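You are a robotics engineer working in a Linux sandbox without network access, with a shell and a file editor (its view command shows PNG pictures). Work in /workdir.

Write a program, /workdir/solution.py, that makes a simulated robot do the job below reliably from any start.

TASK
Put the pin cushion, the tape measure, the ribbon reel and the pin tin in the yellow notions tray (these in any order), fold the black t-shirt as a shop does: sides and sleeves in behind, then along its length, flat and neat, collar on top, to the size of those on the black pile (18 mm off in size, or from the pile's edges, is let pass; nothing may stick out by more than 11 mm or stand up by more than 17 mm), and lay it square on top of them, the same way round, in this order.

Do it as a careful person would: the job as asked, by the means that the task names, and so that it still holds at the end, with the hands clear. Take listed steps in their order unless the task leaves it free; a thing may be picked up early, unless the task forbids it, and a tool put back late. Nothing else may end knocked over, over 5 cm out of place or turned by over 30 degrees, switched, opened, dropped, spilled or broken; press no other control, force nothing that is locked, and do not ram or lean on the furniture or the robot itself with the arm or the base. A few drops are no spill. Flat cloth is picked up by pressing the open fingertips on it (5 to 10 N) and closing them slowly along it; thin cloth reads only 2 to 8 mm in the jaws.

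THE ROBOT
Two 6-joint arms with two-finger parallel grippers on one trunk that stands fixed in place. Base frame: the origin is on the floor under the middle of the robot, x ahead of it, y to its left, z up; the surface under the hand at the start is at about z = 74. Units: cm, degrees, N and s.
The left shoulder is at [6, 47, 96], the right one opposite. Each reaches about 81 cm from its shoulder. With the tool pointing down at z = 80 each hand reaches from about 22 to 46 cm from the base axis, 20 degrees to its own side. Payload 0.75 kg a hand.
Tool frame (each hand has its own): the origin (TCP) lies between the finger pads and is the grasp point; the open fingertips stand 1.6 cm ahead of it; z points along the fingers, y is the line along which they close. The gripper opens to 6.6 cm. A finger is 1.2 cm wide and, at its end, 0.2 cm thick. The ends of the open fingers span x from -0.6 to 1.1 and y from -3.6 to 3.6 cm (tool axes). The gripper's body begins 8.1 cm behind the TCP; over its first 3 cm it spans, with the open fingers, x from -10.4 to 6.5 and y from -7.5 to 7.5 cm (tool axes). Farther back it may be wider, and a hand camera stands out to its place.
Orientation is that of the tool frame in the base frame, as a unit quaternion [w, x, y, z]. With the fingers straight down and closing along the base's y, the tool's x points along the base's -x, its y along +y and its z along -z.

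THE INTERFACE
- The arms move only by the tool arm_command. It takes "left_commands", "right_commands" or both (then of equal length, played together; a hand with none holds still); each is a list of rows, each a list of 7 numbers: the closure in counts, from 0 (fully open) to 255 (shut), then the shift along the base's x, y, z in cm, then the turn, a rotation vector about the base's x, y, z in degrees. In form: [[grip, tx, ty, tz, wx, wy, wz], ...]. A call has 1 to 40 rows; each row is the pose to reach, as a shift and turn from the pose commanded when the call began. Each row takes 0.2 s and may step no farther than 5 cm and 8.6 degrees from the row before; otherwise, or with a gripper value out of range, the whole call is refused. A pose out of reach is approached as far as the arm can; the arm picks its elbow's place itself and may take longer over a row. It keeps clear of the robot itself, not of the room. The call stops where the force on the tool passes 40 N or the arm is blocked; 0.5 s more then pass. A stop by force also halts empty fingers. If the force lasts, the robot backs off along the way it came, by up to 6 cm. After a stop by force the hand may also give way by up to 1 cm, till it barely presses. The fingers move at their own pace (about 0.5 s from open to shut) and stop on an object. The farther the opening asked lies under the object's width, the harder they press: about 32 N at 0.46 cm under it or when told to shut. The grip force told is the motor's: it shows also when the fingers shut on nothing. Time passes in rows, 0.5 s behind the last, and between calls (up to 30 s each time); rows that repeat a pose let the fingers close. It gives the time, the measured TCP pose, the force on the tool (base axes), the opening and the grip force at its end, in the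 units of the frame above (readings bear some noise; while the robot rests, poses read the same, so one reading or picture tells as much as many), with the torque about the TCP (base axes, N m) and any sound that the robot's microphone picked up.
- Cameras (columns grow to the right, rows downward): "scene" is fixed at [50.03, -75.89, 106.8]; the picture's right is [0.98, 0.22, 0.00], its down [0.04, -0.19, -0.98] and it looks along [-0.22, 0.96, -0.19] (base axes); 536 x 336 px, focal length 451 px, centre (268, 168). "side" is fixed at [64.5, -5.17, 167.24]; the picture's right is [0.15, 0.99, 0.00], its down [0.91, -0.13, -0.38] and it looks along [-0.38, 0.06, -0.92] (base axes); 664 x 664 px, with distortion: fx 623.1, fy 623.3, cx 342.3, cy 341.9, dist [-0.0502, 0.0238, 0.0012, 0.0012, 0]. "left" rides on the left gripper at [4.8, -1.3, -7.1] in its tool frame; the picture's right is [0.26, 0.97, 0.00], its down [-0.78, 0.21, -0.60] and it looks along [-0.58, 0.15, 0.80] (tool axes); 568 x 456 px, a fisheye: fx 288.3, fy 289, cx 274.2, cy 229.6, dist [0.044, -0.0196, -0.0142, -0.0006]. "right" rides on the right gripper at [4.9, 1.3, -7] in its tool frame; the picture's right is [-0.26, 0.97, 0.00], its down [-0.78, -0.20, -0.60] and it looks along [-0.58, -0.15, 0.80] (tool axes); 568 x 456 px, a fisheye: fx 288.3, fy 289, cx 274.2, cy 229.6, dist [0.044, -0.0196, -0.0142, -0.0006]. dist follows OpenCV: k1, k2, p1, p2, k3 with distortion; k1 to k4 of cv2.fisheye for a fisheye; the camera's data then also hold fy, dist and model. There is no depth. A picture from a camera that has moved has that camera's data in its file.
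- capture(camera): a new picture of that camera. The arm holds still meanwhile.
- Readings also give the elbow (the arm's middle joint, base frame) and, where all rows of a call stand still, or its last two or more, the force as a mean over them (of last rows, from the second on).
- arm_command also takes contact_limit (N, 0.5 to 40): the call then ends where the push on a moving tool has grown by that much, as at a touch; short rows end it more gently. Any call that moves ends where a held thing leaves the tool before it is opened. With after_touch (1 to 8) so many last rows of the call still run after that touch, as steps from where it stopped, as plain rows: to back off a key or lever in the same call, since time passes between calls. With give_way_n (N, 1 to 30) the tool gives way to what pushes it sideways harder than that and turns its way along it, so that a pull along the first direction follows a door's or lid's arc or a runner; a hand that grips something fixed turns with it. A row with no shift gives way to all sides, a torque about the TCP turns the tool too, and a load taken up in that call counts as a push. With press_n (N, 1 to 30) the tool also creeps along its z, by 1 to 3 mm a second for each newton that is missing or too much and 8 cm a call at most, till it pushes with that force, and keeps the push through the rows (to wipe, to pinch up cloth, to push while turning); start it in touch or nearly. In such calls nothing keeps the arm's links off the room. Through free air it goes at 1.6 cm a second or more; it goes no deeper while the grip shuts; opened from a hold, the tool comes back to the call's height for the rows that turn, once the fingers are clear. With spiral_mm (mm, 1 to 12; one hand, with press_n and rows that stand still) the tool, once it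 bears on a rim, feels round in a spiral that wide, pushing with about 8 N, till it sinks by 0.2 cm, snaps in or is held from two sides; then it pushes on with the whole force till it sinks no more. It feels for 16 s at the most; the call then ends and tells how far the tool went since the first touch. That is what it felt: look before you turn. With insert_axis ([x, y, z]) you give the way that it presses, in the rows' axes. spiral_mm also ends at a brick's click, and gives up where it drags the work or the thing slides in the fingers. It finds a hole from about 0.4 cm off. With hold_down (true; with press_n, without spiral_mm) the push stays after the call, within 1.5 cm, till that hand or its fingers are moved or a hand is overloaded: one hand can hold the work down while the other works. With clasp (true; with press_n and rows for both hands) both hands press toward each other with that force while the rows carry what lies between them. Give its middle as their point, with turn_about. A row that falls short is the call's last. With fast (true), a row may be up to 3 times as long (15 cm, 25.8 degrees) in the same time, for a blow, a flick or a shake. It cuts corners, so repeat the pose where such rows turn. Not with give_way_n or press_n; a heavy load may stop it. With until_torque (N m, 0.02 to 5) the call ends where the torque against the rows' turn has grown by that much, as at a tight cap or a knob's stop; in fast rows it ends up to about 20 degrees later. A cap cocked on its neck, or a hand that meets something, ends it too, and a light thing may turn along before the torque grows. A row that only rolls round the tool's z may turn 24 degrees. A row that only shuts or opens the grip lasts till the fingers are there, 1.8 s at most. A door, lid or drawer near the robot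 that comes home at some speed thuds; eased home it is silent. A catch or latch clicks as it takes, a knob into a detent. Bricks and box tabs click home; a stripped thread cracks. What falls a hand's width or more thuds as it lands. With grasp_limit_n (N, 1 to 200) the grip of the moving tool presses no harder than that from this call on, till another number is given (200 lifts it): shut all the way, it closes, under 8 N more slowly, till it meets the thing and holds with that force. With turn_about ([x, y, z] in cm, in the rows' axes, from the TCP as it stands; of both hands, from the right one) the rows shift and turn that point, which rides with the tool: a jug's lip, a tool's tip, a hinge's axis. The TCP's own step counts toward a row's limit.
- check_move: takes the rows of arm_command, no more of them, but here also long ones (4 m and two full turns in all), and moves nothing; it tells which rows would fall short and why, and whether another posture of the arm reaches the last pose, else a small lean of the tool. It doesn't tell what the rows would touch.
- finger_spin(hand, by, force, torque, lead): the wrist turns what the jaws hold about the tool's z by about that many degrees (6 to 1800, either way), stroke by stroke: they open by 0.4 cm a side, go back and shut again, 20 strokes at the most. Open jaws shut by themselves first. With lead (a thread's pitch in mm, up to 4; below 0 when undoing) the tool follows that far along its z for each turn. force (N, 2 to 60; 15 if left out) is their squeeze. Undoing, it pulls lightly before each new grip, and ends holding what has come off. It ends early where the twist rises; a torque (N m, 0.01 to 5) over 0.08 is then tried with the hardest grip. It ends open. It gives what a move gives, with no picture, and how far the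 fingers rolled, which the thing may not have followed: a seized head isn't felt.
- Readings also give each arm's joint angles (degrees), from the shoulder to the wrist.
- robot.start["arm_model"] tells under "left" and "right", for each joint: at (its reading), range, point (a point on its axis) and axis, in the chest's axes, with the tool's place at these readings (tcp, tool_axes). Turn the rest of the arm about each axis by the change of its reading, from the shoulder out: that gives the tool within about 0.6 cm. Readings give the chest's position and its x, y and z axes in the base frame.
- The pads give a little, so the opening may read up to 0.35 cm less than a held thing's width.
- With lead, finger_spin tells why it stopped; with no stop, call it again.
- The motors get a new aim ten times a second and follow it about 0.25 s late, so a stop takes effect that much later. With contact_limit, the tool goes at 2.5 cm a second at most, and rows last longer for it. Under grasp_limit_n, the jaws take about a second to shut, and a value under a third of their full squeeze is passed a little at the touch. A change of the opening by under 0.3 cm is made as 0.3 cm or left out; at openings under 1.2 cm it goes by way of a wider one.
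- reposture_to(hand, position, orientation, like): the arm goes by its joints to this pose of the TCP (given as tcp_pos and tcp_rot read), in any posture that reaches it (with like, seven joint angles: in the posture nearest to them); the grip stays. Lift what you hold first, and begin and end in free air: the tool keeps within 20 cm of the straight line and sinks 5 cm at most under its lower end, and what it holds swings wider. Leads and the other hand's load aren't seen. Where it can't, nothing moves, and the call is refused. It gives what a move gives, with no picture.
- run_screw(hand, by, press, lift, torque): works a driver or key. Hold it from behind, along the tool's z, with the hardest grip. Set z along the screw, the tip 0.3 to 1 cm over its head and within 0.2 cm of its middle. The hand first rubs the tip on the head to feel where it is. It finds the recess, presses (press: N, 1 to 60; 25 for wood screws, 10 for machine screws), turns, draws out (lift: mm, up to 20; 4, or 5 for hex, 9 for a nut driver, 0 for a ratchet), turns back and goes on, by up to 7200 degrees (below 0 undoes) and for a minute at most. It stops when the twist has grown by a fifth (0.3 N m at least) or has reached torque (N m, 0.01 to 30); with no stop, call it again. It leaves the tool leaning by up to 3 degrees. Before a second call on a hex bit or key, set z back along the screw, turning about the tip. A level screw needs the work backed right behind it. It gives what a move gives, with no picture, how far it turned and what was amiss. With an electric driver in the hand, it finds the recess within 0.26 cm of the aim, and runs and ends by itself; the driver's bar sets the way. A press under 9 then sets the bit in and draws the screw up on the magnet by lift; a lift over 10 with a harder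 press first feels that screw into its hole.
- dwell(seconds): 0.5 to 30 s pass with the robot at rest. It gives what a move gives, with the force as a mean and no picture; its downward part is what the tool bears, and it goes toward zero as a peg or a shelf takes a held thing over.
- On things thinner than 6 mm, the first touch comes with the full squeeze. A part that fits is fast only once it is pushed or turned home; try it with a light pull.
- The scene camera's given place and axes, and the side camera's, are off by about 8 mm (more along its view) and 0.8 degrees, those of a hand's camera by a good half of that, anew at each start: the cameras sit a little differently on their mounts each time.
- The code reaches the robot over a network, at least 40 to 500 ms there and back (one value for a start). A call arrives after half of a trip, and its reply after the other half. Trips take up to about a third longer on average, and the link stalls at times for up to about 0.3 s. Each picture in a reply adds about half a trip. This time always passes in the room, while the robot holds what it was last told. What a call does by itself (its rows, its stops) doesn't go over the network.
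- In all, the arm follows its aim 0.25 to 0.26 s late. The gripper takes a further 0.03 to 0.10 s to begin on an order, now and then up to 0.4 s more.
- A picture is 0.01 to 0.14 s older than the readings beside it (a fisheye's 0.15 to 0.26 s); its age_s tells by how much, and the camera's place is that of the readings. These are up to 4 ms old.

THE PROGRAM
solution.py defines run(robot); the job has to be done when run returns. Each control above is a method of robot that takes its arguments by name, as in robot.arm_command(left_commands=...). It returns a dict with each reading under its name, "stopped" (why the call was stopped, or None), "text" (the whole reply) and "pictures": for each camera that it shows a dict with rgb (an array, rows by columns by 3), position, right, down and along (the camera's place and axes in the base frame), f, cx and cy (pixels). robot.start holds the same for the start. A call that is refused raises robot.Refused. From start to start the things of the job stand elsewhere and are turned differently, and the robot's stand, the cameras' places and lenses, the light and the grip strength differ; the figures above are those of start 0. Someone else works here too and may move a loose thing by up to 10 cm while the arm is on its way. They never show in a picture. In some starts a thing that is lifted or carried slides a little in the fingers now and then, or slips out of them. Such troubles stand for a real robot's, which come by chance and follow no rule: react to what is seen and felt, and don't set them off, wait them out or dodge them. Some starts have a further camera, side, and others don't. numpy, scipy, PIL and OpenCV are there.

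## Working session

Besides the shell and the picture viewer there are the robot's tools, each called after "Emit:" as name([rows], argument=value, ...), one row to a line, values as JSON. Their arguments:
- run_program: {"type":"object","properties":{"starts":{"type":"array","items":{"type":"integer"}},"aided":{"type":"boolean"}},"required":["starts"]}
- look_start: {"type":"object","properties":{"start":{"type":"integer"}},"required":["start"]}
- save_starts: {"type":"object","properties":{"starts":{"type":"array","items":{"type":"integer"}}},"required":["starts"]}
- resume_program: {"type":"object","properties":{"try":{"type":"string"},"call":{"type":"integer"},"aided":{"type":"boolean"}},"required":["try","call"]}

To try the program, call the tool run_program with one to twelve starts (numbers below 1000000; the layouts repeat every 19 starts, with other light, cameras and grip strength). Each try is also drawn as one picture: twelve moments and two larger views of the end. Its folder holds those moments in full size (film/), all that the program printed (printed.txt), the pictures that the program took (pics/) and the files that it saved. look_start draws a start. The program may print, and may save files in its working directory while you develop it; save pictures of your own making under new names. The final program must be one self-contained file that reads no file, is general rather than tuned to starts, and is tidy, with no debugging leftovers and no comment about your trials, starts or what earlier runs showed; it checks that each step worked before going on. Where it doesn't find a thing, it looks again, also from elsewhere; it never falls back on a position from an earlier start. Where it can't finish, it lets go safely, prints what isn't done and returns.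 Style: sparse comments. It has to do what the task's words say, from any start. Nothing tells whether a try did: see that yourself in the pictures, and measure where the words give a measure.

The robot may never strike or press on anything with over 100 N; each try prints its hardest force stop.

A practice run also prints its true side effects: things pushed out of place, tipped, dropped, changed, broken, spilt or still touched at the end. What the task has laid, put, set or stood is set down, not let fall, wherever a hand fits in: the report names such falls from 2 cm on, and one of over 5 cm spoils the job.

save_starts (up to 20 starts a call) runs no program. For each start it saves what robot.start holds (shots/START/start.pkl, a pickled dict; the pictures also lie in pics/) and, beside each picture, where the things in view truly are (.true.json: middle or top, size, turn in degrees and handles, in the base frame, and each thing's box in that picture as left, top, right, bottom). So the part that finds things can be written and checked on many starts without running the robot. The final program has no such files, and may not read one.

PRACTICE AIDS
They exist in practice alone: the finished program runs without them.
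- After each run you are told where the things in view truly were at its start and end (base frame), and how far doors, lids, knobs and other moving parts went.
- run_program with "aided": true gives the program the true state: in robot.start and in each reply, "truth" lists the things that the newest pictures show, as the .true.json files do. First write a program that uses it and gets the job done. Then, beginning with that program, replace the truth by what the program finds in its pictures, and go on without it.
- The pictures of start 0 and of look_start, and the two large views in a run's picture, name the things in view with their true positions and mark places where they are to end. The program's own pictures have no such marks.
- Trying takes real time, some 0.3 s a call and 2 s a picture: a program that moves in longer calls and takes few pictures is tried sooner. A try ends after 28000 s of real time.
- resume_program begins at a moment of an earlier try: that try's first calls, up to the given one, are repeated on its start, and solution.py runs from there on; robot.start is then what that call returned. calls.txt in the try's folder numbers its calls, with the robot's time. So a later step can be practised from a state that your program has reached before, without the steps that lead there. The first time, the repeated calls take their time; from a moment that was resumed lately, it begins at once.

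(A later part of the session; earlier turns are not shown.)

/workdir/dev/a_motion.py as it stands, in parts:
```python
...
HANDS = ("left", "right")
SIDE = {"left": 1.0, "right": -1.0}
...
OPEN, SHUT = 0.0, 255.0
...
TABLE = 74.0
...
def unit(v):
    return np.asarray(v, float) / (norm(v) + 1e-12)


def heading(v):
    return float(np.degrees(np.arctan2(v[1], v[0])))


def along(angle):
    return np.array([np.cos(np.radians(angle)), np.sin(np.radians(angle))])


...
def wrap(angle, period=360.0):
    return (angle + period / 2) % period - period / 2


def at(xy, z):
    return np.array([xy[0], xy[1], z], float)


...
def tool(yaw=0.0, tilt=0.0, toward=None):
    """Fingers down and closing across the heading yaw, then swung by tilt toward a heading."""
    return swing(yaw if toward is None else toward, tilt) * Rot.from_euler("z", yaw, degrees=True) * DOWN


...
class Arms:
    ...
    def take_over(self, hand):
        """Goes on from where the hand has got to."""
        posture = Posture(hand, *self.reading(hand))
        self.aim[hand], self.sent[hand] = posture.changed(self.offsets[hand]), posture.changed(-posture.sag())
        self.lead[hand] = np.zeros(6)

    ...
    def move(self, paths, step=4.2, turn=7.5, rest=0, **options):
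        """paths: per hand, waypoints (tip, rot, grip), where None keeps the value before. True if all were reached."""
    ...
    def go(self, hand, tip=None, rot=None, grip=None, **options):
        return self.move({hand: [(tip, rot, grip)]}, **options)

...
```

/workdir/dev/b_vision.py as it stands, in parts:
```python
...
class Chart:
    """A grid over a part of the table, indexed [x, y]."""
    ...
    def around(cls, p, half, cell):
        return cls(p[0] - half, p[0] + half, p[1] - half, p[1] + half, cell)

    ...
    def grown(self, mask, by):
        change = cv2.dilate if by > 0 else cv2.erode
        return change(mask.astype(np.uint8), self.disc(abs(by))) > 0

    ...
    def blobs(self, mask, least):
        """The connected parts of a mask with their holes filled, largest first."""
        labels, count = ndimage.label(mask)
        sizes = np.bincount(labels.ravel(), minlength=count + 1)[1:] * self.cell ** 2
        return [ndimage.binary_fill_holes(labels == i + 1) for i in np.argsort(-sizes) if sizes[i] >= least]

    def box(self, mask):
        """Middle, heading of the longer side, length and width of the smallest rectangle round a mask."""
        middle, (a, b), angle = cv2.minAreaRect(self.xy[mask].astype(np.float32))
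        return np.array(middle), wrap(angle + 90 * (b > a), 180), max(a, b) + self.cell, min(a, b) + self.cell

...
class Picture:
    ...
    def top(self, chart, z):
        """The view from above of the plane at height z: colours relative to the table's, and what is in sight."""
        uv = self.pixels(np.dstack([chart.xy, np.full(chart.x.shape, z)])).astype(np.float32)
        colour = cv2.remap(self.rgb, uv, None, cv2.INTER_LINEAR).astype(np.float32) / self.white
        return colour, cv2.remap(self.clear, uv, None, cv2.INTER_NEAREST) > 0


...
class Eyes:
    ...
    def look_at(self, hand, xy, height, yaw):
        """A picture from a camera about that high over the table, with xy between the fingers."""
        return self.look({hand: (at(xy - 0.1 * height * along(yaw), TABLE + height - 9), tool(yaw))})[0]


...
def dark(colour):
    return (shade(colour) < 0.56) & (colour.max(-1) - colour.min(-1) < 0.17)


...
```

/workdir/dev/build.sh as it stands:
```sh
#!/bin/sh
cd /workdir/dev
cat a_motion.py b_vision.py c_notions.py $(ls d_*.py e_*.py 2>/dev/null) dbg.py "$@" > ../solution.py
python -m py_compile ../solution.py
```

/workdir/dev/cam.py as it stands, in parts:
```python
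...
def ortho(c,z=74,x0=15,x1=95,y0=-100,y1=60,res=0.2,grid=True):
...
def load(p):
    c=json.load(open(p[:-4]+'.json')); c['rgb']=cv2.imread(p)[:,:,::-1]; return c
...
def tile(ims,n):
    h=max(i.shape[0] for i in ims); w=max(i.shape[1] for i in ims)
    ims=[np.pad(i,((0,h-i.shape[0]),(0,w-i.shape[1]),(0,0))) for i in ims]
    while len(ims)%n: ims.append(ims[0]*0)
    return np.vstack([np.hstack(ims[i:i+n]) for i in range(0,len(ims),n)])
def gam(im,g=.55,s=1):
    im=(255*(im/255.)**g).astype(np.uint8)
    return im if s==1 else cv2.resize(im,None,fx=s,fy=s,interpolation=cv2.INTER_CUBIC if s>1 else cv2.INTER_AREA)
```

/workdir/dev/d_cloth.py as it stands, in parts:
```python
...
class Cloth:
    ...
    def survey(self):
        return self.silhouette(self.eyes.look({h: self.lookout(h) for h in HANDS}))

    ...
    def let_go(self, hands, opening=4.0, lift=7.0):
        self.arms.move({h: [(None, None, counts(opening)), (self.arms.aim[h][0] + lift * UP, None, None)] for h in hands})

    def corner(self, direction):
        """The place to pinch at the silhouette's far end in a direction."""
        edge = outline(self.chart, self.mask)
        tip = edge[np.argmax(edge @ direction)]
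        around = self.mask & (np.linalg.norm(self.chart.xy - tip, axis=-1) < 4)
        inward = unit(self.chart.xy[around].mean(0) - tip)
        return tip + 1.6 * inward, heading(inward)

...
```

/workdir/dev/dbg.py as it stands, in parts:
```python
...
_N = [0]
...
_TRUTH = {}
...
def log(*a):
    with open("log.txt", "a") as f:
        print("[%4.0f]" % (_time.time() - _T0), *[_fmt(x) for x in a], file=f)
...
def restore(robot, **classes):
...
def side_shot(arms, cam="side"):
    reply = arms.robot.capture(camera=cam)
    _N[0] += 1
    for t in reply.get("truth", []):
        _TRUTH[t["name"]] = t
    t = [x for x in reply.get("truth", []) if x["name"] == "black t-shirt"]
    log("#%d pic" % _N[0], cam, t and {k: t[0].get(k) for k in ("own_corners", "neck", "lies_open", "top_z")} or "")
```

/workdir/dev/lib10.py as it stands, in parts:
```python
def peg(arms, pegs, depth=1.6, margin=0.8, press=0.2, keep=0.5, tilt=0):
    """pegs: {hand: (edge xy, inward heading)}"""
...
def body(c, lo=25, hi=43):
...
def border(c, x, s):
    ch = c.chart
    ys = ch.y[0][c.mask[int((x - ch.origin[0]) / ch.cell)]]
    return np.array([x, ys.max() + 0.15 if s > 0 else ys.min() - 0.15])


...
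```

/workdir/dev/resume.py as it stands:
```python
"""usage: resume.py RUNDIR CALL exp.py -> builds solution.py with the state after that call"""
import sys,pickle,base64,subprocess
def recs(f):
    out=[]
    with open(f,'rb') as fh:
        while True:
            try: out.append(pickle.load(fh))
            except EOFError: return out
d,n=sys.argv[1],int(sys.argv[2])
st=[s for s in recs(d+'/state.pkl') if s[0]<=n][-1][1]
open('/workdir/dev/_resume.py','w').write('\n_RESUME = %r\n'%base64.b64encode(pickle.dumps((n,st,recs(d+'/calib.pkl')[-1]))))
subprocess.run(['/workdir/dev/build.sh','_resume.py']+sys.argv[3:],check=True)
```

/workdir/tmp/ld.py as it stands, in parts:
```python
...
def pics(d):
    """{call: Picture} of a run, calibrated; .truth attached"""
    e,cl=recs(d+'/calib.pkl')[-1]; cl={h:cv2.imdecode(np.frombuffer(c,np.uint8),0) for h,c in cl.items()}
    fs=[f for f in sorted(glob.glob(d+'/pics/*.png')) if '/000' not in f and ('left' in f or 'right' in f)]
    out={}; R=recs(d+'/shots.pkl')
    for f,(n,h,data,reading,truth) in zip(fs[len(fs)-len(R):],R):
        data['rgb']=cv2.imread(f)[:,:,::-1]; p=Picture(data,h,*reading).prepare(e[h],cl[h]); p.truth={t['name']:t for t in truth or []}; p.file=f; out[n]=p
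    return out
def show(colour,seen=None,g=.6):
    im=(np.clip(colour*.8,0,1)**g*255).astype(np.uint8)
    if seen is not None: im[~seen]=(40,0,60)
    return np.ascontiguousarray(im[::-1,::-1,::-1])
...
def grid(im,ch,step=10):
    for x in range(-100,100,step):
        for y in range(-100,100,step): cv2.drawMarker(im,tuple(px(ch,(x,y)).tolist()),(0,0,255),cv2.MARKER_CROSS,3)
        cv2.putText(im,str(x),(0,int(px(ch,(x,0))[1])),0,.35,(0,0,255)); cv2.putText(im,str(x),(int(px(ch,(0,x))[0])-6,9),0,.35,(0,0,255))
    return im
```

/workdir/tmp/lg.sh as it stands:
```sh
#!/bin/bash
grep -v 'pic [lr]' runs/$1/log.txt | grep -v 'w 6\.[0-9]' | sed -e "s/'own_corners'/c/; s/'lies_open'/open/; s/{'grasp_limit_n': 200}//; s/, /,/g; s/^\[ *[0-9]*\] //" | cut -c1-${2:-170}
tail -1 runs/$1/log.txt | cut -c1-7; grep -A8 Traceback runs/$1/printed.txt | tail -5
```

View /workdir/tmp/a.png

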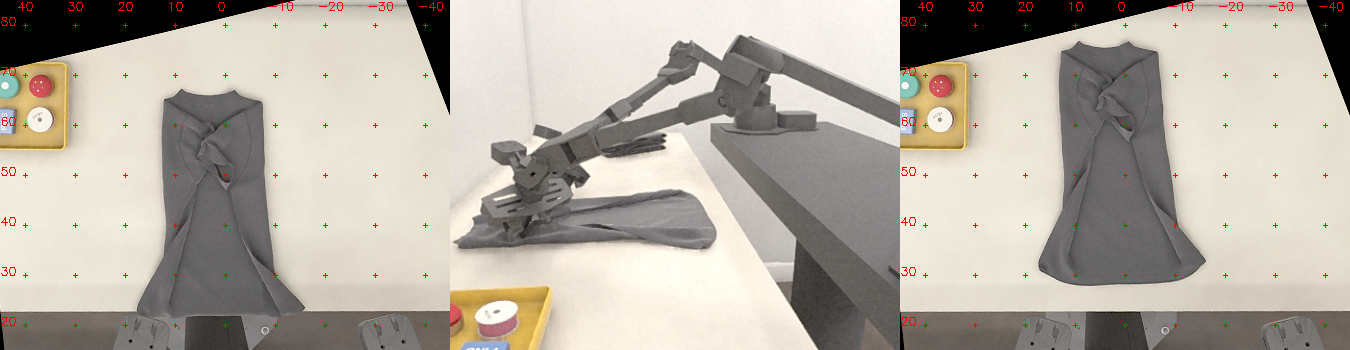

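```bash
cd /workdir
cat > dev/exp12.py <<'E'


def carry(arms, hand, goal, rise, end_z, yaw1, lean=0, toward=0, n=8):
    p, rot = arms.aim[hand]
    yaw = heading(-rot.apply([1.0, 0, 0]) + rot.apply([0, 0, 1.0]))
    turn = wrap(yaw1 - yaw, 180)
    return [(at(p[:2] + a * (goal - p[:2]), TABLE + rise * (1 - abs(2 * a - 1) ** 1.6) + end_z * min(1, 4 * a)), tool(yaw + a * turn, lean * a, toward), None) for a in np.linspace(0, 1, n + 1)[1:]]


def run(robot):
    S = restore(robot)
    c, arms, eyes = S["cloth"], S["arms"], S["eyes"]
    c.survey()
    b = body(c, 58, 72); mid = (b[1] + b[-1]) / 2
    log(b)
    mid = np.polyfit([35, 65], [(border(c, 35, 1)[1] + border(c, 35, -1)[1]) / 2, np.polyval(mid, 65)], 1)
    hem = c.chart.x[c.mask & (np.abs(c.chart.y - np.polyval(mid, 30)) < 4)].min()
    log(mid, hem)
    for h, s in SIDE.items():
        xy, inward = c.corner(unit([-0.3, s]))
        log("corner", xy, inward)
        peg(arms, {h: (xy - 1.6 * along(inward), inward)}, 1.8)
        goal = np.array([hem + 0.7, np.polyval(mid, hem) + s * 4.2])
        arms.move({h: carry(arms, h, goal, 3.5, 1.0, -inward + 90, 15, 90 * s)}, step=2)
        c.let_go([h], 2.5, 5)
        arms.move({h: [((36, 25 * s, 90), tool(-20 * s), OPEN)]})
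    c.survey()
    side_shot(arms)
    side_shot(arms, "scene")
    g = {}
    for h, s in SIDE.items():
        y = border(c, hem + 3, s)[1] - 2.0 * s
        g[h] = (np.array([c.chart.x[c.mask & (np.abs(c.chart.y - y) < 0.7)].min(), y]), 0)
    log(g)
    peg(arms, g, 2.0, tilt=24)
    pull = arms.aim["left"][0][0] - 26
    arms.move({h: [(arms.aim[h][0] + [-pull, 0, 1.0], None, None)] for h in HANDS}, step=2)
    paths = {h: carry(arms, h, arms.aim[h][0][:2] + 43 * unit([1, mid[0]]), 14, 2.2, 90, 0, 0, 12) for h in HANDS}
    paths = {h: [(p, tool(-90 * SIDE[h], 24), g) for p, r, g in path] for h, path in paths.items()}
    arms.move(paths)
    side_shot(arms, "scene")
    c.let_go(HANDS, 2.5, 5)
    c.survey()
    side_shot(arms)
    side_shot(arms, "scene")
E
python dev/resume.py runs/018_start12 131 lib10.py exp12.py
```

```text
(no output)
```

Emit:
resume_program(try="018_start12", call=131, aided=true)

```text
start 12: the program ran to its end; ended at 286 s after 29 calls; force stops 0; side effects: none; picture: runs/019_start12/film.png
truly, at the start (base frame, cm): pin cushion middle [39.6, 26.7, 75.6], turned -80.0 degrees; yellow notions tray top [58.1, 24.5, 74.4], turned 63.0 degrees; tape measure middle [30.6, 8.0, 75.0], turned -65.0 degrees; ribbon reel middle [33.3, 19.4, 75.1], turned -96.0 degrees; pin tin middle [41.5, 5.8, 75.0], turned -82.0 degrees; black t-shirt middle [51.2, -27.8, 77.0], its own corners (two of the hem, then the upper outer ends) [[43.7, -25.1, 74.2], [49.9, -30.5, 74.4], [49.3, -36.2, 74.1], [46.5, -18.4, 74.1]], the middle of its top edge [60.9, -31.1, 74.9], 18% lying open; notions tray middle [58.1, 24.5, 75.5], turned -117.0 degrees
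truly, at the end (base frame, cm): pin cushion middle [68.4, 35.8, 76.0], turned -39.0 degrees; yellow notions tray top [64.6, 39.2, 74.4], turned 89.0 degrees; tape measure middle [68.7, 42.5, 75.4], turned -11.0 degrees; ribbon reel middle [61.9, 35.8, 75.5], turned -61.0 degrees; pin tin middle [61.6, 42.7, 75.4], turned -4.0 degrees; black t-shirt middle [60.7, 3.1, 75.2], its own corners (two of the hem, then the upper outer ends) [[69.3, -1.3, 75.5], [68.9, 8.2, 75.3], [68.8, 3.5, 75.2], [63.8, 4.2, 76.5]], the middle of its top edge [74.2, 3.2, 74.2], 29% lying open
```

```bash
cd /workdir; tmp/lg.sh 019_start12; cat > tmp/z.py <<'E'
"""zoomed views: z.py N run [x0 x1 y0 y1]"""
exec(open('tmp/ld.py').read())
import cam
n=int(sys.argv[1]); box=[float(v) for v in sys.argv[3:7]] or [22,80,-22,26]
fs=[f for f in sorted(glob.glob('runs/'+sys.argv[2]+'/pics/*.png')) if '/000' not in f and ('side' in f or 'scene' in f)][-n:]
ims=[]
for f in fs:
    if 'side' in f: im=cam.ortho(cam.load(f),74,*box,(box[1]-box[0])/480)
    else:
        im=cv2.imread(f)[100:260,60:380]; im=cv2.resize(im,None,fx=1.6,fy=1.6,interpolation=cv2.INTER_CUBIC)
    ims.append(gam(im,.5))
H=max(i.shape[0] for i in ims)
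side=[i for i,f in zip(ims,fs) if 'side' in f]; sc=[i for i,f in zip(ims,fs) if 'scene' in f]
sc=[np.vstack([sc[k][:240],sc[k+1][:240] if k+1<len(sc) else 0*sc[k][:240]]) for k in range(0,len(sc),2)]
cv2.imwrite('tmp/a.png',np.hstack([cv2.resize(i,(i.shape[1],480)) for i in side+sc]))
E
python tmp/z.py 5 019_start12
```

```text
{1: [0.05,10.35],-1: [0.08,-12.25]}
[0.08,-2.12] 29.15
corner [32.82,15.55] -65.34
#135 t=239.9 l 12 to [32.4,16.5,73.8] tilt 0 err [0.2,-0.3,0.4] F [-2,3,15] w 2.53   
#136 t=241.6 l 5 to [32.6,16.0,73.8] tilt 0 err [0.4,-0.4,0.5] F [-3,4,12] w 0.34   
#137 t=244.4 l 11 to [29.9,4.5,75.0] tilt 14 err [0.5,0.1,-0.1] F [-2,5,1] w 0.34   
#138 t=245.9 l 3 to [29.9,4.5,80.0] tilt 14 err [0.3,-0.0,-0.4] F [0,-1,-2] w 2.53   
corner [34.09,-14.11] 84.92
#140 t=250.8 r 12 to [34.0,-15.2,73.8] tilt 0 err [0.3,-0.0,0.4] F [-3,-4,20] w 2.53   
#141 t=252.5 r 5 to [34.1,-14.6,73.8] tilt 0 err [0.4,0.1,0.5] F [-3,-5,17] w 0.25   
#142 t=255.2 r 10 to [29.9,-3.9,75.0] tilt 14 err [0.2,-0.5,-0.3] F [-2,-4,1] w 0.22   
#143 t=261.4 r 3 to [29.9,-3.9,80.0] tilt 14 err [0.3,-0.3,-0.3] F [1,2,-1] w 2.53   
#148 pic side {c: [[30.3,-5.6,75.7],[30.3,4.4,75.4],[70.8,3.8,75.3],[65.4,4.2,76.8]],'neck': [76.3,3.8,74.2],open: 0.54,'top_z': 77.7}
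#149 pic scene {c: [[30.3,-5.6,75.7],[30.3,4.4,75.4],[70.8,3.8,75.3],[65.4,4.2,76.8]],'neck': [76.3,3.8,74.2],open: 0.54,'top_z': 77.7}
{'left': [[28.25,8.85],0],'right': [[29.15,-7.85],0]}
#150 t=270.0 l 14 to [28.8,8.8,74.2] tilt 24 err [0.4,-0.4,0.6] F [-3,4,17] w 2.77   
#150 t=270.0 r 14 to [29.7,-7.9,74.2] tilt 24 err [0.4,0.0,0.5] F [-2,-3,15] w 2.79   
#151 t=271.7 l 5 to [29.5,8.8,74.1] tilt 24 err [0.6,-0.8,0.6] F [-4,3,14] w 0.46   
#151 t=271.7 r 5 to [30.4,-7.9,74.1] tilt 24 err [0.4,0.4,0.6] F [-3,-5,13] w 0.17   
#152 t=273.2 l 2 to [26.0,8.8,75.1] tilt 24 err [0.3,-0.3,-0.1] F [3,-3,-2] w 0.18   
#152 t=273.2 r 2 to [26.9,-7.9,75.1] tilt 24 err [0.2,-0.1,-0.2] F [2,2,-2] w 0.17   
#153 t=278.3 l 23 to [68.9,12.4,76.2] tilt 55 err [-1.0,-0.6,1.2] F [0,-1,1] w 0.17   NOTOK
#153 t=278.3 r 23 to [69.8,-4.3,76.2] tilt 63 err [-2.1,-0.3,1.9] F [-4,-2,3] w 0.15   NOTOK
TEXT ['right hand out of reach,approached as far as the arm can: row 22 (row 22: joint 2 at its end (1 is at the shoulder); short by 1.2 cm and 0.0 degrees)','stops so fa
#154 pic scene {c: [[68.0,-2.2,78.5],[68.9,8.6,75.8],[68.8,3.5,75.1],[63.9,4.2,76.4]],'neck': [74.2,3.2,74.2],open: 0.29,'top_z': 79.0}
#155 t=280.4 l 3 to [67.9,11.9,82.4] tilt 49 err [-0.2,0.5,-1.7] F [3,-2,-2] w 2.46   NOTOK
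#155 t=280.4 r 3 to [67.7,-4.6,83.1] tilt 64 err [-0.1,-0.2,-1.0] F [5,2,-3] w 2.46   NOTOK
TEXT ['stops so far: 2,the hardest at 40 N']
#159 pic side {c: [[69.3,-1.3,75.5],[68.9,8.2,75.3],[68.8,3.5,75.2],[63.8,4.2,76.5]],'neck': [74.2,3.2,74.2],open: 0.29,'top_z': 78.1}
#160 pic scene {c: [[69.3,-1.3,75.5],[68.9,8.2,75.3],[68.8,3.5,75.2],[63.8,4.2,76.5]],'neck': [74.2,3.2,74.2],open: 0.29,'top_z': 78.1}
[ 367] 
```

View /workdir/tmp/a.png

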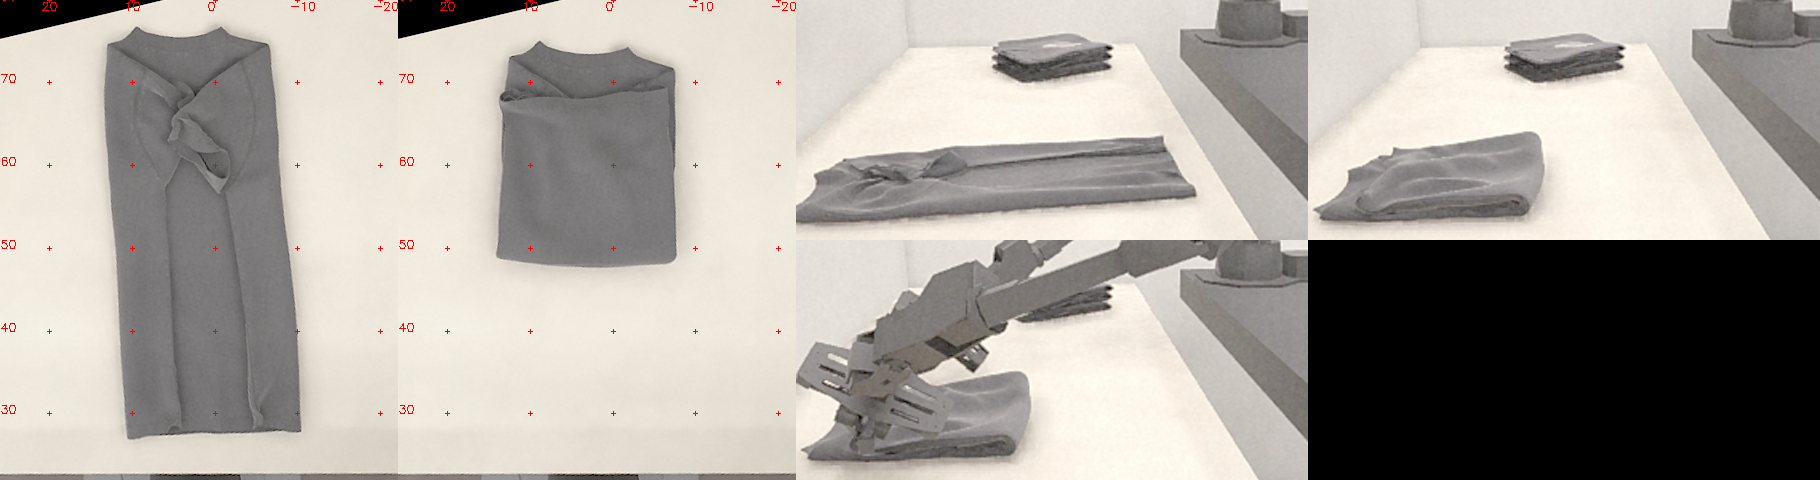

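```bash
cd /workdir
cat > dev/exp13.py <<'E'


def run(robot):
    S = restore(robot)
    c, arms, eyes = S["cloth"], S["arms"], S["eyes"]
    h = "right"
    c.survey()
    mid, yaw, L, W = c.chart.box(c.chart.grown(c.chart.grown(c.mask, -2), 2))
    log("bundle", mid, yaw, L, W)
    arms.go("left", (32, 34, 104), tool(0))
    def pile(z):
        p = eyes.look_at(h, c.pile.mean(0), 42, 0)
        ch = Chart.around(c.pile.mean(0), 24, 0.15)
        colour, seen = p.top(ch, z)
        box = ch.box(ch.grown(ch.grown(ch.blobs(dark(colour) & seen, 100)[0], -2), 2))
        log("pile", box, p.place, {k: v for k, v in _TRUTH.items() if "pile" in k or "shirt" in k})
        return box
    pm, pyaw, pl, pw = pile(79.5)
    edge = mid - L / 2 * along(yaw)
    peg(arms, {h: (edge, yaw)}, 2.6, 1.0, press=0.0)
    p, rot = arms.aim[h]
    yaw0 = heading(-rot.apply([1.0, 0, 0]) + rot.apply([0, 0, 1.0]))
    spin = wrap(pyaw - yaw) - 180
    def pose(s, z): return at(pm + s * along(pyaw), z)
    arms.move({h: [(p + [1, 0, 6], None, None), (at(mid + [-2, -8], 100), None, None), (at(mid + [-8, -20], 110), tool(yaw0), None)]}, step=3.5)
    side_shot(arms, "scene")
    arms.move({h: [(at(mid + [-8, -28], 110), tool(yaw0 + spin / 2), None), (pose(pl / 2 + 2, 109), tool(yaw0 + spin), None)]}, rest=3)
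    side_shot(arms, "scene")
    end = -pl / 2 + 1.6
    arms.move({h: [(pose(pl / 2 + 1, 102), None, None), (pose(0, 91), None, None), (pose(end + 4, 84), None, None), (pose(end, 81.6), None, None)]}, step=2)
    side_shot(arms, "scene")
    c.let_go([h], 3, 6)
    pile(82)
    side_shot(arms, "scene")
E
python dev/resume.py runs/019_start12 160 lib10.py exp13.py
```

```text
(no output)
```

Emit:
resume_program(try="019_start12", call=160, aided=true)

```text
start 12: the program ran to its end; ended at 319 s after 18 calls; force stops 0; side effects: none; picture: runs/020_start12/film.png
truly, at the start (base frame, cm): pin cushion middle [39.6, 26.7, 75.6], turned -80.0 degrees; yellow notions tray top [58.1, 24.5, 74.4], turned 63.0 degrees; tape measure middle [30.6, 8.0, 75.0], turned -65.0 degrees; ribbon reel middle [33.3, 19.4, 75.1], turned -96.0 degrees; pin tin middle [41.5, 5.8, 75.0], turned -82.0 degrees; black t-shirt middle [51.2, -27.8, 77.0], its own corners (two of the hem, then the upper outer ends) [[43.7, -25.1, 74.2], [49.9, -30.5, 74.4], [49.3, -36.2, 74.1], [46.5, -18.4, 74.1]], the middle of its top edge [60.9, -31.1, 74.9], 18% lying open; notions tray middle [58.1, 24.5, 75.5], turned -117.0 degrees
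truly, at the end (base frame, cm): pin cushion middle [68.4, 35.8, 76.0], turned -39.0 degrees; yellow notions tray top [64.6, 39.2, 74.4], turned 89.0 degrees; tape measure middle [68.7, 42.5, 75.4], turned -11.0 degrees; ribbon reel middle [61.9, 35.8, 75.5], turned -61.0 degrees; pin tin middle [61.6, 42.7, 75.4], turned -4.0 degrees; black t-shirt middle [49.2, -60.4, 82.0], its own corners (two of the hem, then the upper outer ends) [[52.2, -52.5, 80.3], [53.0, -61.6, 80.4], [60.5, -61.4, 74.1], [52.4, -56.5, 81.6]], the middle of its top edge [54.6, -57.4, 80.4], 24% lying open; folded black t-shirt middle [46.2, -64.0, 79.2], turned -58.0 degrees; folded black t-shirt middle [46.7, -64.5, 77.1], turned -57.0 degrees; folded black t-shirt middle [46.9, -63.7, 75.0], turned -60.0 degrees
```

```bash
cd /workdir; tmp/lg.sh 020_start12 900; python - <<'E'
exec(open('tmp/ld.py').read())
P=pics('runs/020_start12'); ns=[n for n in P if P[n].hand=='right'][-2:]
ch=Chart(34,76,-90,-45,.1)
ims=[grid(show(*P[n].top(ch,z),.5),ch,5) for n,z in zip(ns,(79.5,82))]
fs=[f for f in sorted(glob.glob('runs/020_start12/pics/*scene.png')) if '/000' not in f]
sc=[gam(cv2.resize(cv2.imread(f)[0:210,130:355],(450,420),interpolation=cv2.INTER_CUBIC),.5) for f in fs]
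cv2.imwrite('tmp/a.png',tile([cv2.resize(i,(450,420)) for i in ims]+sc,3))
E
```

```text
bundle [61.7,3.5] 0.0 25.8 20.7
pile [[46.7,-63.48],32.47,23.38,21.04] [38.16,-63.75,116.26] {'black t-shirt': {'name': 'black t-shirt','centre': [60.7,3.1,75.2],'corners': [[50.1,13.6,76.3],[49.5,-6.7,76.5],[72.3,-7.4,75.0],[73.8,12.3,74.7]],'top_z': 78.1,c: [[69.3,-1.3,75.5],[68.9,8.2,75.3],[68.8,3.5,75.2],[63.8,4.2,76.5]],open: 0.29,'neck': [74.2,3.2,74.2]},'folded black t-shirt': {'name': 'folded black t-shirt','centre': [46.9,-63.7,75.0],'size': [21.5,24.4,2.1],'yaw': -60.0,'tilt': 0,'foot_top_z': [73.8,76.2]}}
#167 t=298.3 r 22 to [49.6,3.5,74.5] tilt 37 err [0.1,0.2,1.4] F [2,2,0] w 3.77   
#168 t=300.0 r 5 to [50.5,3.5,74.5] tilt 39 err [0.1,0.2,1.2] F [3,2,-1] w 0.32   
#169 t=303.7 r 15 to [53.7,-16.5,110.0] tilt 22 err [0.2,-0.0,0.6] F [0,0,-1] w 0.31   
#170 pic scene {c: [[53.0,-24.6,86.1],[58.6,-16.5,85.2],[51.0,-15.8,78.4],[55.7,-23.7,87.4]],'neck': [58.0,-21.5,84.0],open: 0.11,'top_z': 110.9}
#171 t=309.2 r 23 to [58.2,-56.1,109.0] tilt 11 err [0.2,0.0,0.6] F [-6,1,-4] w 0.28   
#172 pic scene {c: [[53.7,-52.8,84.7],[54.3,-60.6,84.1],[62.3,-59.0,77.3],[53.3,-55.0,85.8]],'neck': [53.7,-58.2,82.8],open: 0.11,'top_z': 109.9}
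#173 t=314.4 r 21 to [38.2,-68.9,81.6] tilt 11 err [0.3,0.4,0.7] F [1,0,2] w 0.29   
#174 pic scene {c: [[52.2,-52.5,80.3],[53.0,-61.7,80.5],[60.8,-60.6,74.1],[52.3,-56.6,81.7]],'neck': [54.6,-57.4,80.4],open: 0.24,'top_z': 86.0}
#175 t=316.1 r 3 to [38.2,-68.9,87.6] tilt 11 err [0.0,0.2,0.8] F [0,-1,-2] w 2.98   
pile [[47.79,-62.27],34.7,26.13,20.12] [38.24,-63.74,116.42] {'black t-shirt': {'name': 'black t-shirt','centre': [49.2,-60.4,82.0],'corners': [[37.9,-60.5,81.6],[38.6,-69.7,81.1],[60.9,-67.5,80.0],[53.1,-47.6,79.1]],'top_z': 85.8,c: [[52.2,-52.5,80.3],[53.0,-61.6,80.4],[60.5,-61.4,74.1],[52.4,-56.5,81.6]],open: 0.24,'neck': [54.6,-57.4,80.4]},'folded black t-shirt': {'name': 'folded black t-shirt','centre': [46.9,-63.7,75.0],'size': [21.5,24.4,2.1],'yaw': -60.0,'tilt': 0,'foot_top_z': [73.8,76.2]}}
#178 pic scene {c: [[52.2,-52.5,80.3],[53.0,-61.6,80.4],[60.5,-61.4,74.1],[52.4,-56.5,81.6]],'neck': [54.6,-57.4,80.4],open: 0.24,'top_z': 85.8}
[ 414] 
```

View /workdir/tmp/a.png

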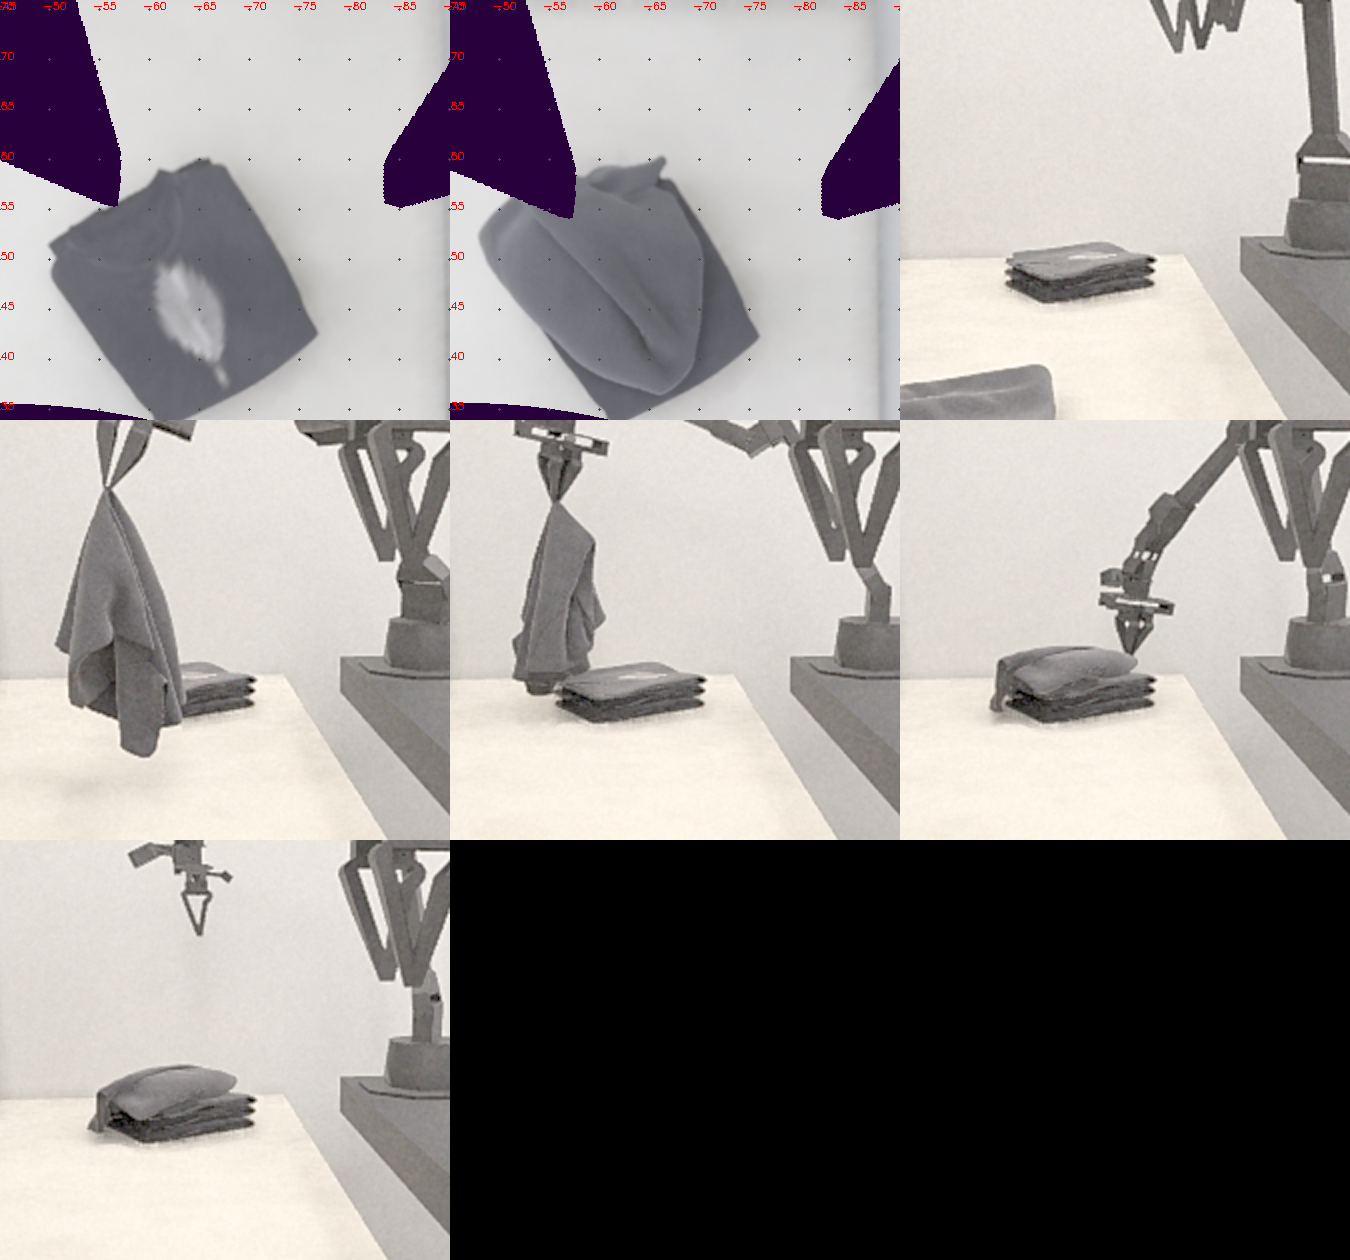

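```bash
cd /workdir
cat > dev/exp14.py <<'E'


def run(robot):
    S = restore(robot)
    c, arms, eyes = S["cloth"], S["arms"], S["eyes"]
    for h in HANDS: arms.take_over(h)
    def bundle():
        c.survey()
        box = c.chart.box(c.chart.grown(c.chart.grown(c.mask, -2), 2))
        log("bundle", box)
        return box
    h = "right"
    def pile(z, at_):
        p = eyes.look_at(h, at_ + [3, 0], 42, 0)
        ch = Chart.around(at_, 24, 0.15)
        colour, seen = p.top(ch, z)
        box = ch.box(ch.grown(ch.grown(ch.blobs(dark(colour) & seen, 100)[0], -2), 2))
        log("pile", box, [(t["centre"], t["yaw"]) for t in arms.robot.capture(camera=h)["truth"] if "folded" in t["name"]]); _N[0] += 1
        return box
    pm, pyaw, pl, pw = pile(79.5, c.pile.mean(0))
    n = along(pyaw + 90)
    start = pm - (pw / 2 + 3) * n
    rot = tool(pyaw + 90, 12)
    arms.move({h: [(at(start, 88), rot, OPEN), (at(start, 75.3), None, None)]})
    arms.move({h: [(at(start + 5 * n, 75.3), None, None)]}, step=1, contact_limit=20)
    if not arms.reply["stopped"]:
        arms.move({h: [(at(start + 9 * n, 75.3), None, None), (at(start + 9 * n + 10 * along(pyaw + 75), 75.3), tool(pyaw + 72, 12), None), (at(start + 9 * n + 10 * along(pyaw + 75) + [0, 10], 75.3), tool(90, 12), None)]}, step=1.6)
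    arms.move({h: [(arms.aim[h][0] + [0, -2, 0], None, None), (arms.aim[h][0] + [0, -2, 14], None, None)]})
    pile(79.5, pm + [-5, 20])
    mid, yaw, L, W = bundle()
    # drag nearer, then twist
    h = "left"
    rot = tool(-100, 0)
    arms.move({h: [(at(mid - [4, 0], 82), rot, OPEN), (at(mid - [4, 0], 77), None, None), (at(mid - [4, 0], 75.3), None, None)]})
    arms.move({h: [(at([42, 10], 74.9), None, None)]}, step=1.6)
    arms.move({h: [(None, tool(-10), None), (None, tool(80), None)]}, turn=7)
    arms.move({h: [(at([42, 10], 84), None, None)]})
    mid, yaw, L, W = bundle()
    side_shot(arms)
    side_shot(arms, "scene")
E
python dev/resume.py runs/019_start12 160 lib10.py exp14.py
```

```text
(no output)
```

Emit:
resume_program(try="019_start12", call=160, aided=true)

```text
start 12: the program ran to its end; ended at 333 s after 22 calls; force stops 0; side effects: fold pile was pushed out of place; picture: runs/021_start12/film.png
truly, at the start (base frame, cm): pin cushion middle [39.6, 26.7, 75.6], turned -80.0 degrees; yellow notions tray top [58.1, 24.5, 74.4], turned 63.0 degrees; tape measure middle [30.6, 8.0, 75.0], turned -65.0 degrees; ribbon reel middle [33.3, 19.4, 75.1], turned -96.0 degrees; pin tin middle [41.5, 5.8, 75.0], turned -82.0 degrees; black t-shirt middle [51.2, -27.8, 77.0], its own corners (two of the hem, then the upper outer ends) [[43.7, -25.1, 74.2], [49.9, -30.5, 74.4], [49.3, -36.2, 74.1], [46.5, -18.4, 74.1]], the middle of its top edge [60.9, -31.1, 74.9], 18% lying open; notions tray middle [58.1, 24.5, 75.5], turned -117.0 degrees
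truly, at the end (base frame, cm): pin cushion middle [68.4, 35.8, 76.0], turned -39.0 degrees; yellow notions tray top [64.6, 39.2, 74.4], turned 89.0 degrees; tape measure middle [68.7, 42.5, 75.4], turned -11.0 degrees; ribbon reel middle [61.9, 35.8, 75.5], turned -61.0 degrees; pin tin middle [61.6, 42.7, 75.4], turned -4.0 degrees; black t-shirt middle [60.7, 3.1, 75.2], its own corners (two of the hem, then the upper outer ends) [[69.3, -1.3, 75.5], [68.9, 8.2, 75.3], [68.8, 3.5, 75.2], [63.8, 4.2, 76.5]], the middle of its top edge [74.2, 3.2, 74.2], 29% lying open; folded black t-shirt middle [38.2, -38.0, 79.2], turned -55.0 degrees; folded black t-shirt middle [38.7, -38.5, 77.1], turned -54.0 degrees
```

```bash
cd /workdir; grep -v 'pic [lr]' runs/021_start12/log.txt | cut -c8-190;  python tmp/z.py 2 021_start12 18 76 -58 30
```

```text
#161 t=289.2 r 15 to [46.2, -65.3, 107.0] tilt 0 err [-0.2, 0.3, -0.3] F [-4, 1, -2] w 6.57   
pile [[46.9, -63.7], 34.29, 23.54, 21.14] [[[46.2, -64.0, 79.2], -58.0], [[46.7, -64.5, 77.1], -57.0], [[46.9, -63.7, 75.0], -60.0]]
#164 t=294.6 r 21 to [54.5, -74.9, 75.3] tilt 7 err [0.1, 0.3, -0.1] F [1, -1, 0] w 6.57   
#165 t=297.6 r 5 to [51.7, -70.8, 75.3] tilt 7 err [0.1, -0.1, -0.2] F [6, -2, -1] w 6.57 {'contact_limit': 20}  
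#166 t=301.7 r 17 to [46.2, -48.0, 75.3] tilt 11 err [0.6, -0.8, 0.8] F [3, -3, 4] w 6.57   
#167 t=303.4 r 5 to [46.2, -50.0, 89.3] tilt 11 err [-0.1, 0.1, 0.0] F [0, 0, -2] w 6.57   
#168 t=307.1 r 15 to [40.7, -43.7, 107.0] tilt 0 err [-0.2, 0.1, 0.0] F [0, 0, -2] w 6.57   
pile [[38.72, -38.09], 37.15, 23.47, 21.68] [[[38.2, -38.0, 79.2], -55.0], [[38.7, -38.5, 77.1], -54.0], [[39.7, -39.3, 75.0], -56.0]]
#171 t=310.4 l 10 to [33.0, 14.0, 112.0] tilt 0 err [-0.1, -0.2, -0.4] F [4, -3, 3] w 6.57   
#171 t=310.4 r 10 to [33.0, -14.0, 112.0] tilt 0 err [-0.1, 0.2, -0.3] F [-3, -3, -3] w 6.57   
bundle [[39.3, -39.77], 32.01, 26.22, 24.72]
#174 t=314.9 l 22 to [35.3, -39.8, 75.3] tilt 63 err [-0.8, 12.5, 13.7] F [0, 4, 2] w 6.57   NOTOK
TEXT ['left hand out of reach, approached as far as the arm can: row 15 (row 15: joint 2 at its end (1 is at the shoulder); short by 1.1 cm and 2.0 degrees)', 'stops so far: 2, the ha
#175 t=320.9 l 26 to [42.0, 10.0, 74.9] tilt 39 err [-0.8, -1.7, -0.1] F [0, -5, 5] w 6.59   
#176 t=326.5 l 25 to [42.0, 10.0, 74.9] tilt 0 err [1.6, 1.4, -0.9] F [2, 6, 10] w 6.57   
#177 t=327.8 l 3 to [42.0, 10.0, 84.0] tilt 0 err [-0.4, -0.1, -1.5] F [1, 0, -2] w 6.57   
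#178 t=331.5 l 15 to [33.0, 14.0, 112.0] tilt 0 err [-0.2, 0.0, -1.5] F [0, 0, -2] w 6.57   
#178 t=331.5 r 15 to [33.0, -14.0, 112.0] tilt 0 err [-0.1, 0.2, -0.4] F [0, -2, 0] w 6.57   
bundle [[39.39, -39.97], 32.66, 26.17, 24.53]
#181 pic side {'own_corners': [[69.3, -1.3, 75.5], [68.9, 8.2, 75.3], [68.8, 3.5, 75.2], [63.8, 4.2, 76.5]], 'neck': [74.2, 3.2, 74.2], 'lies_open': 0.29, 'top_z': 78.1}
#182 pic scene {'own_corners': [[69.3, -1.3, 75.5], [68.9, 8.2, 75.3], [68.8, 3.5, 75.2], [63.8, 4.2, 76.5]], 'neck': [74.2, 3.2, 74.2], 'lies_open': 0.29, 'top_z': 78.1}
```

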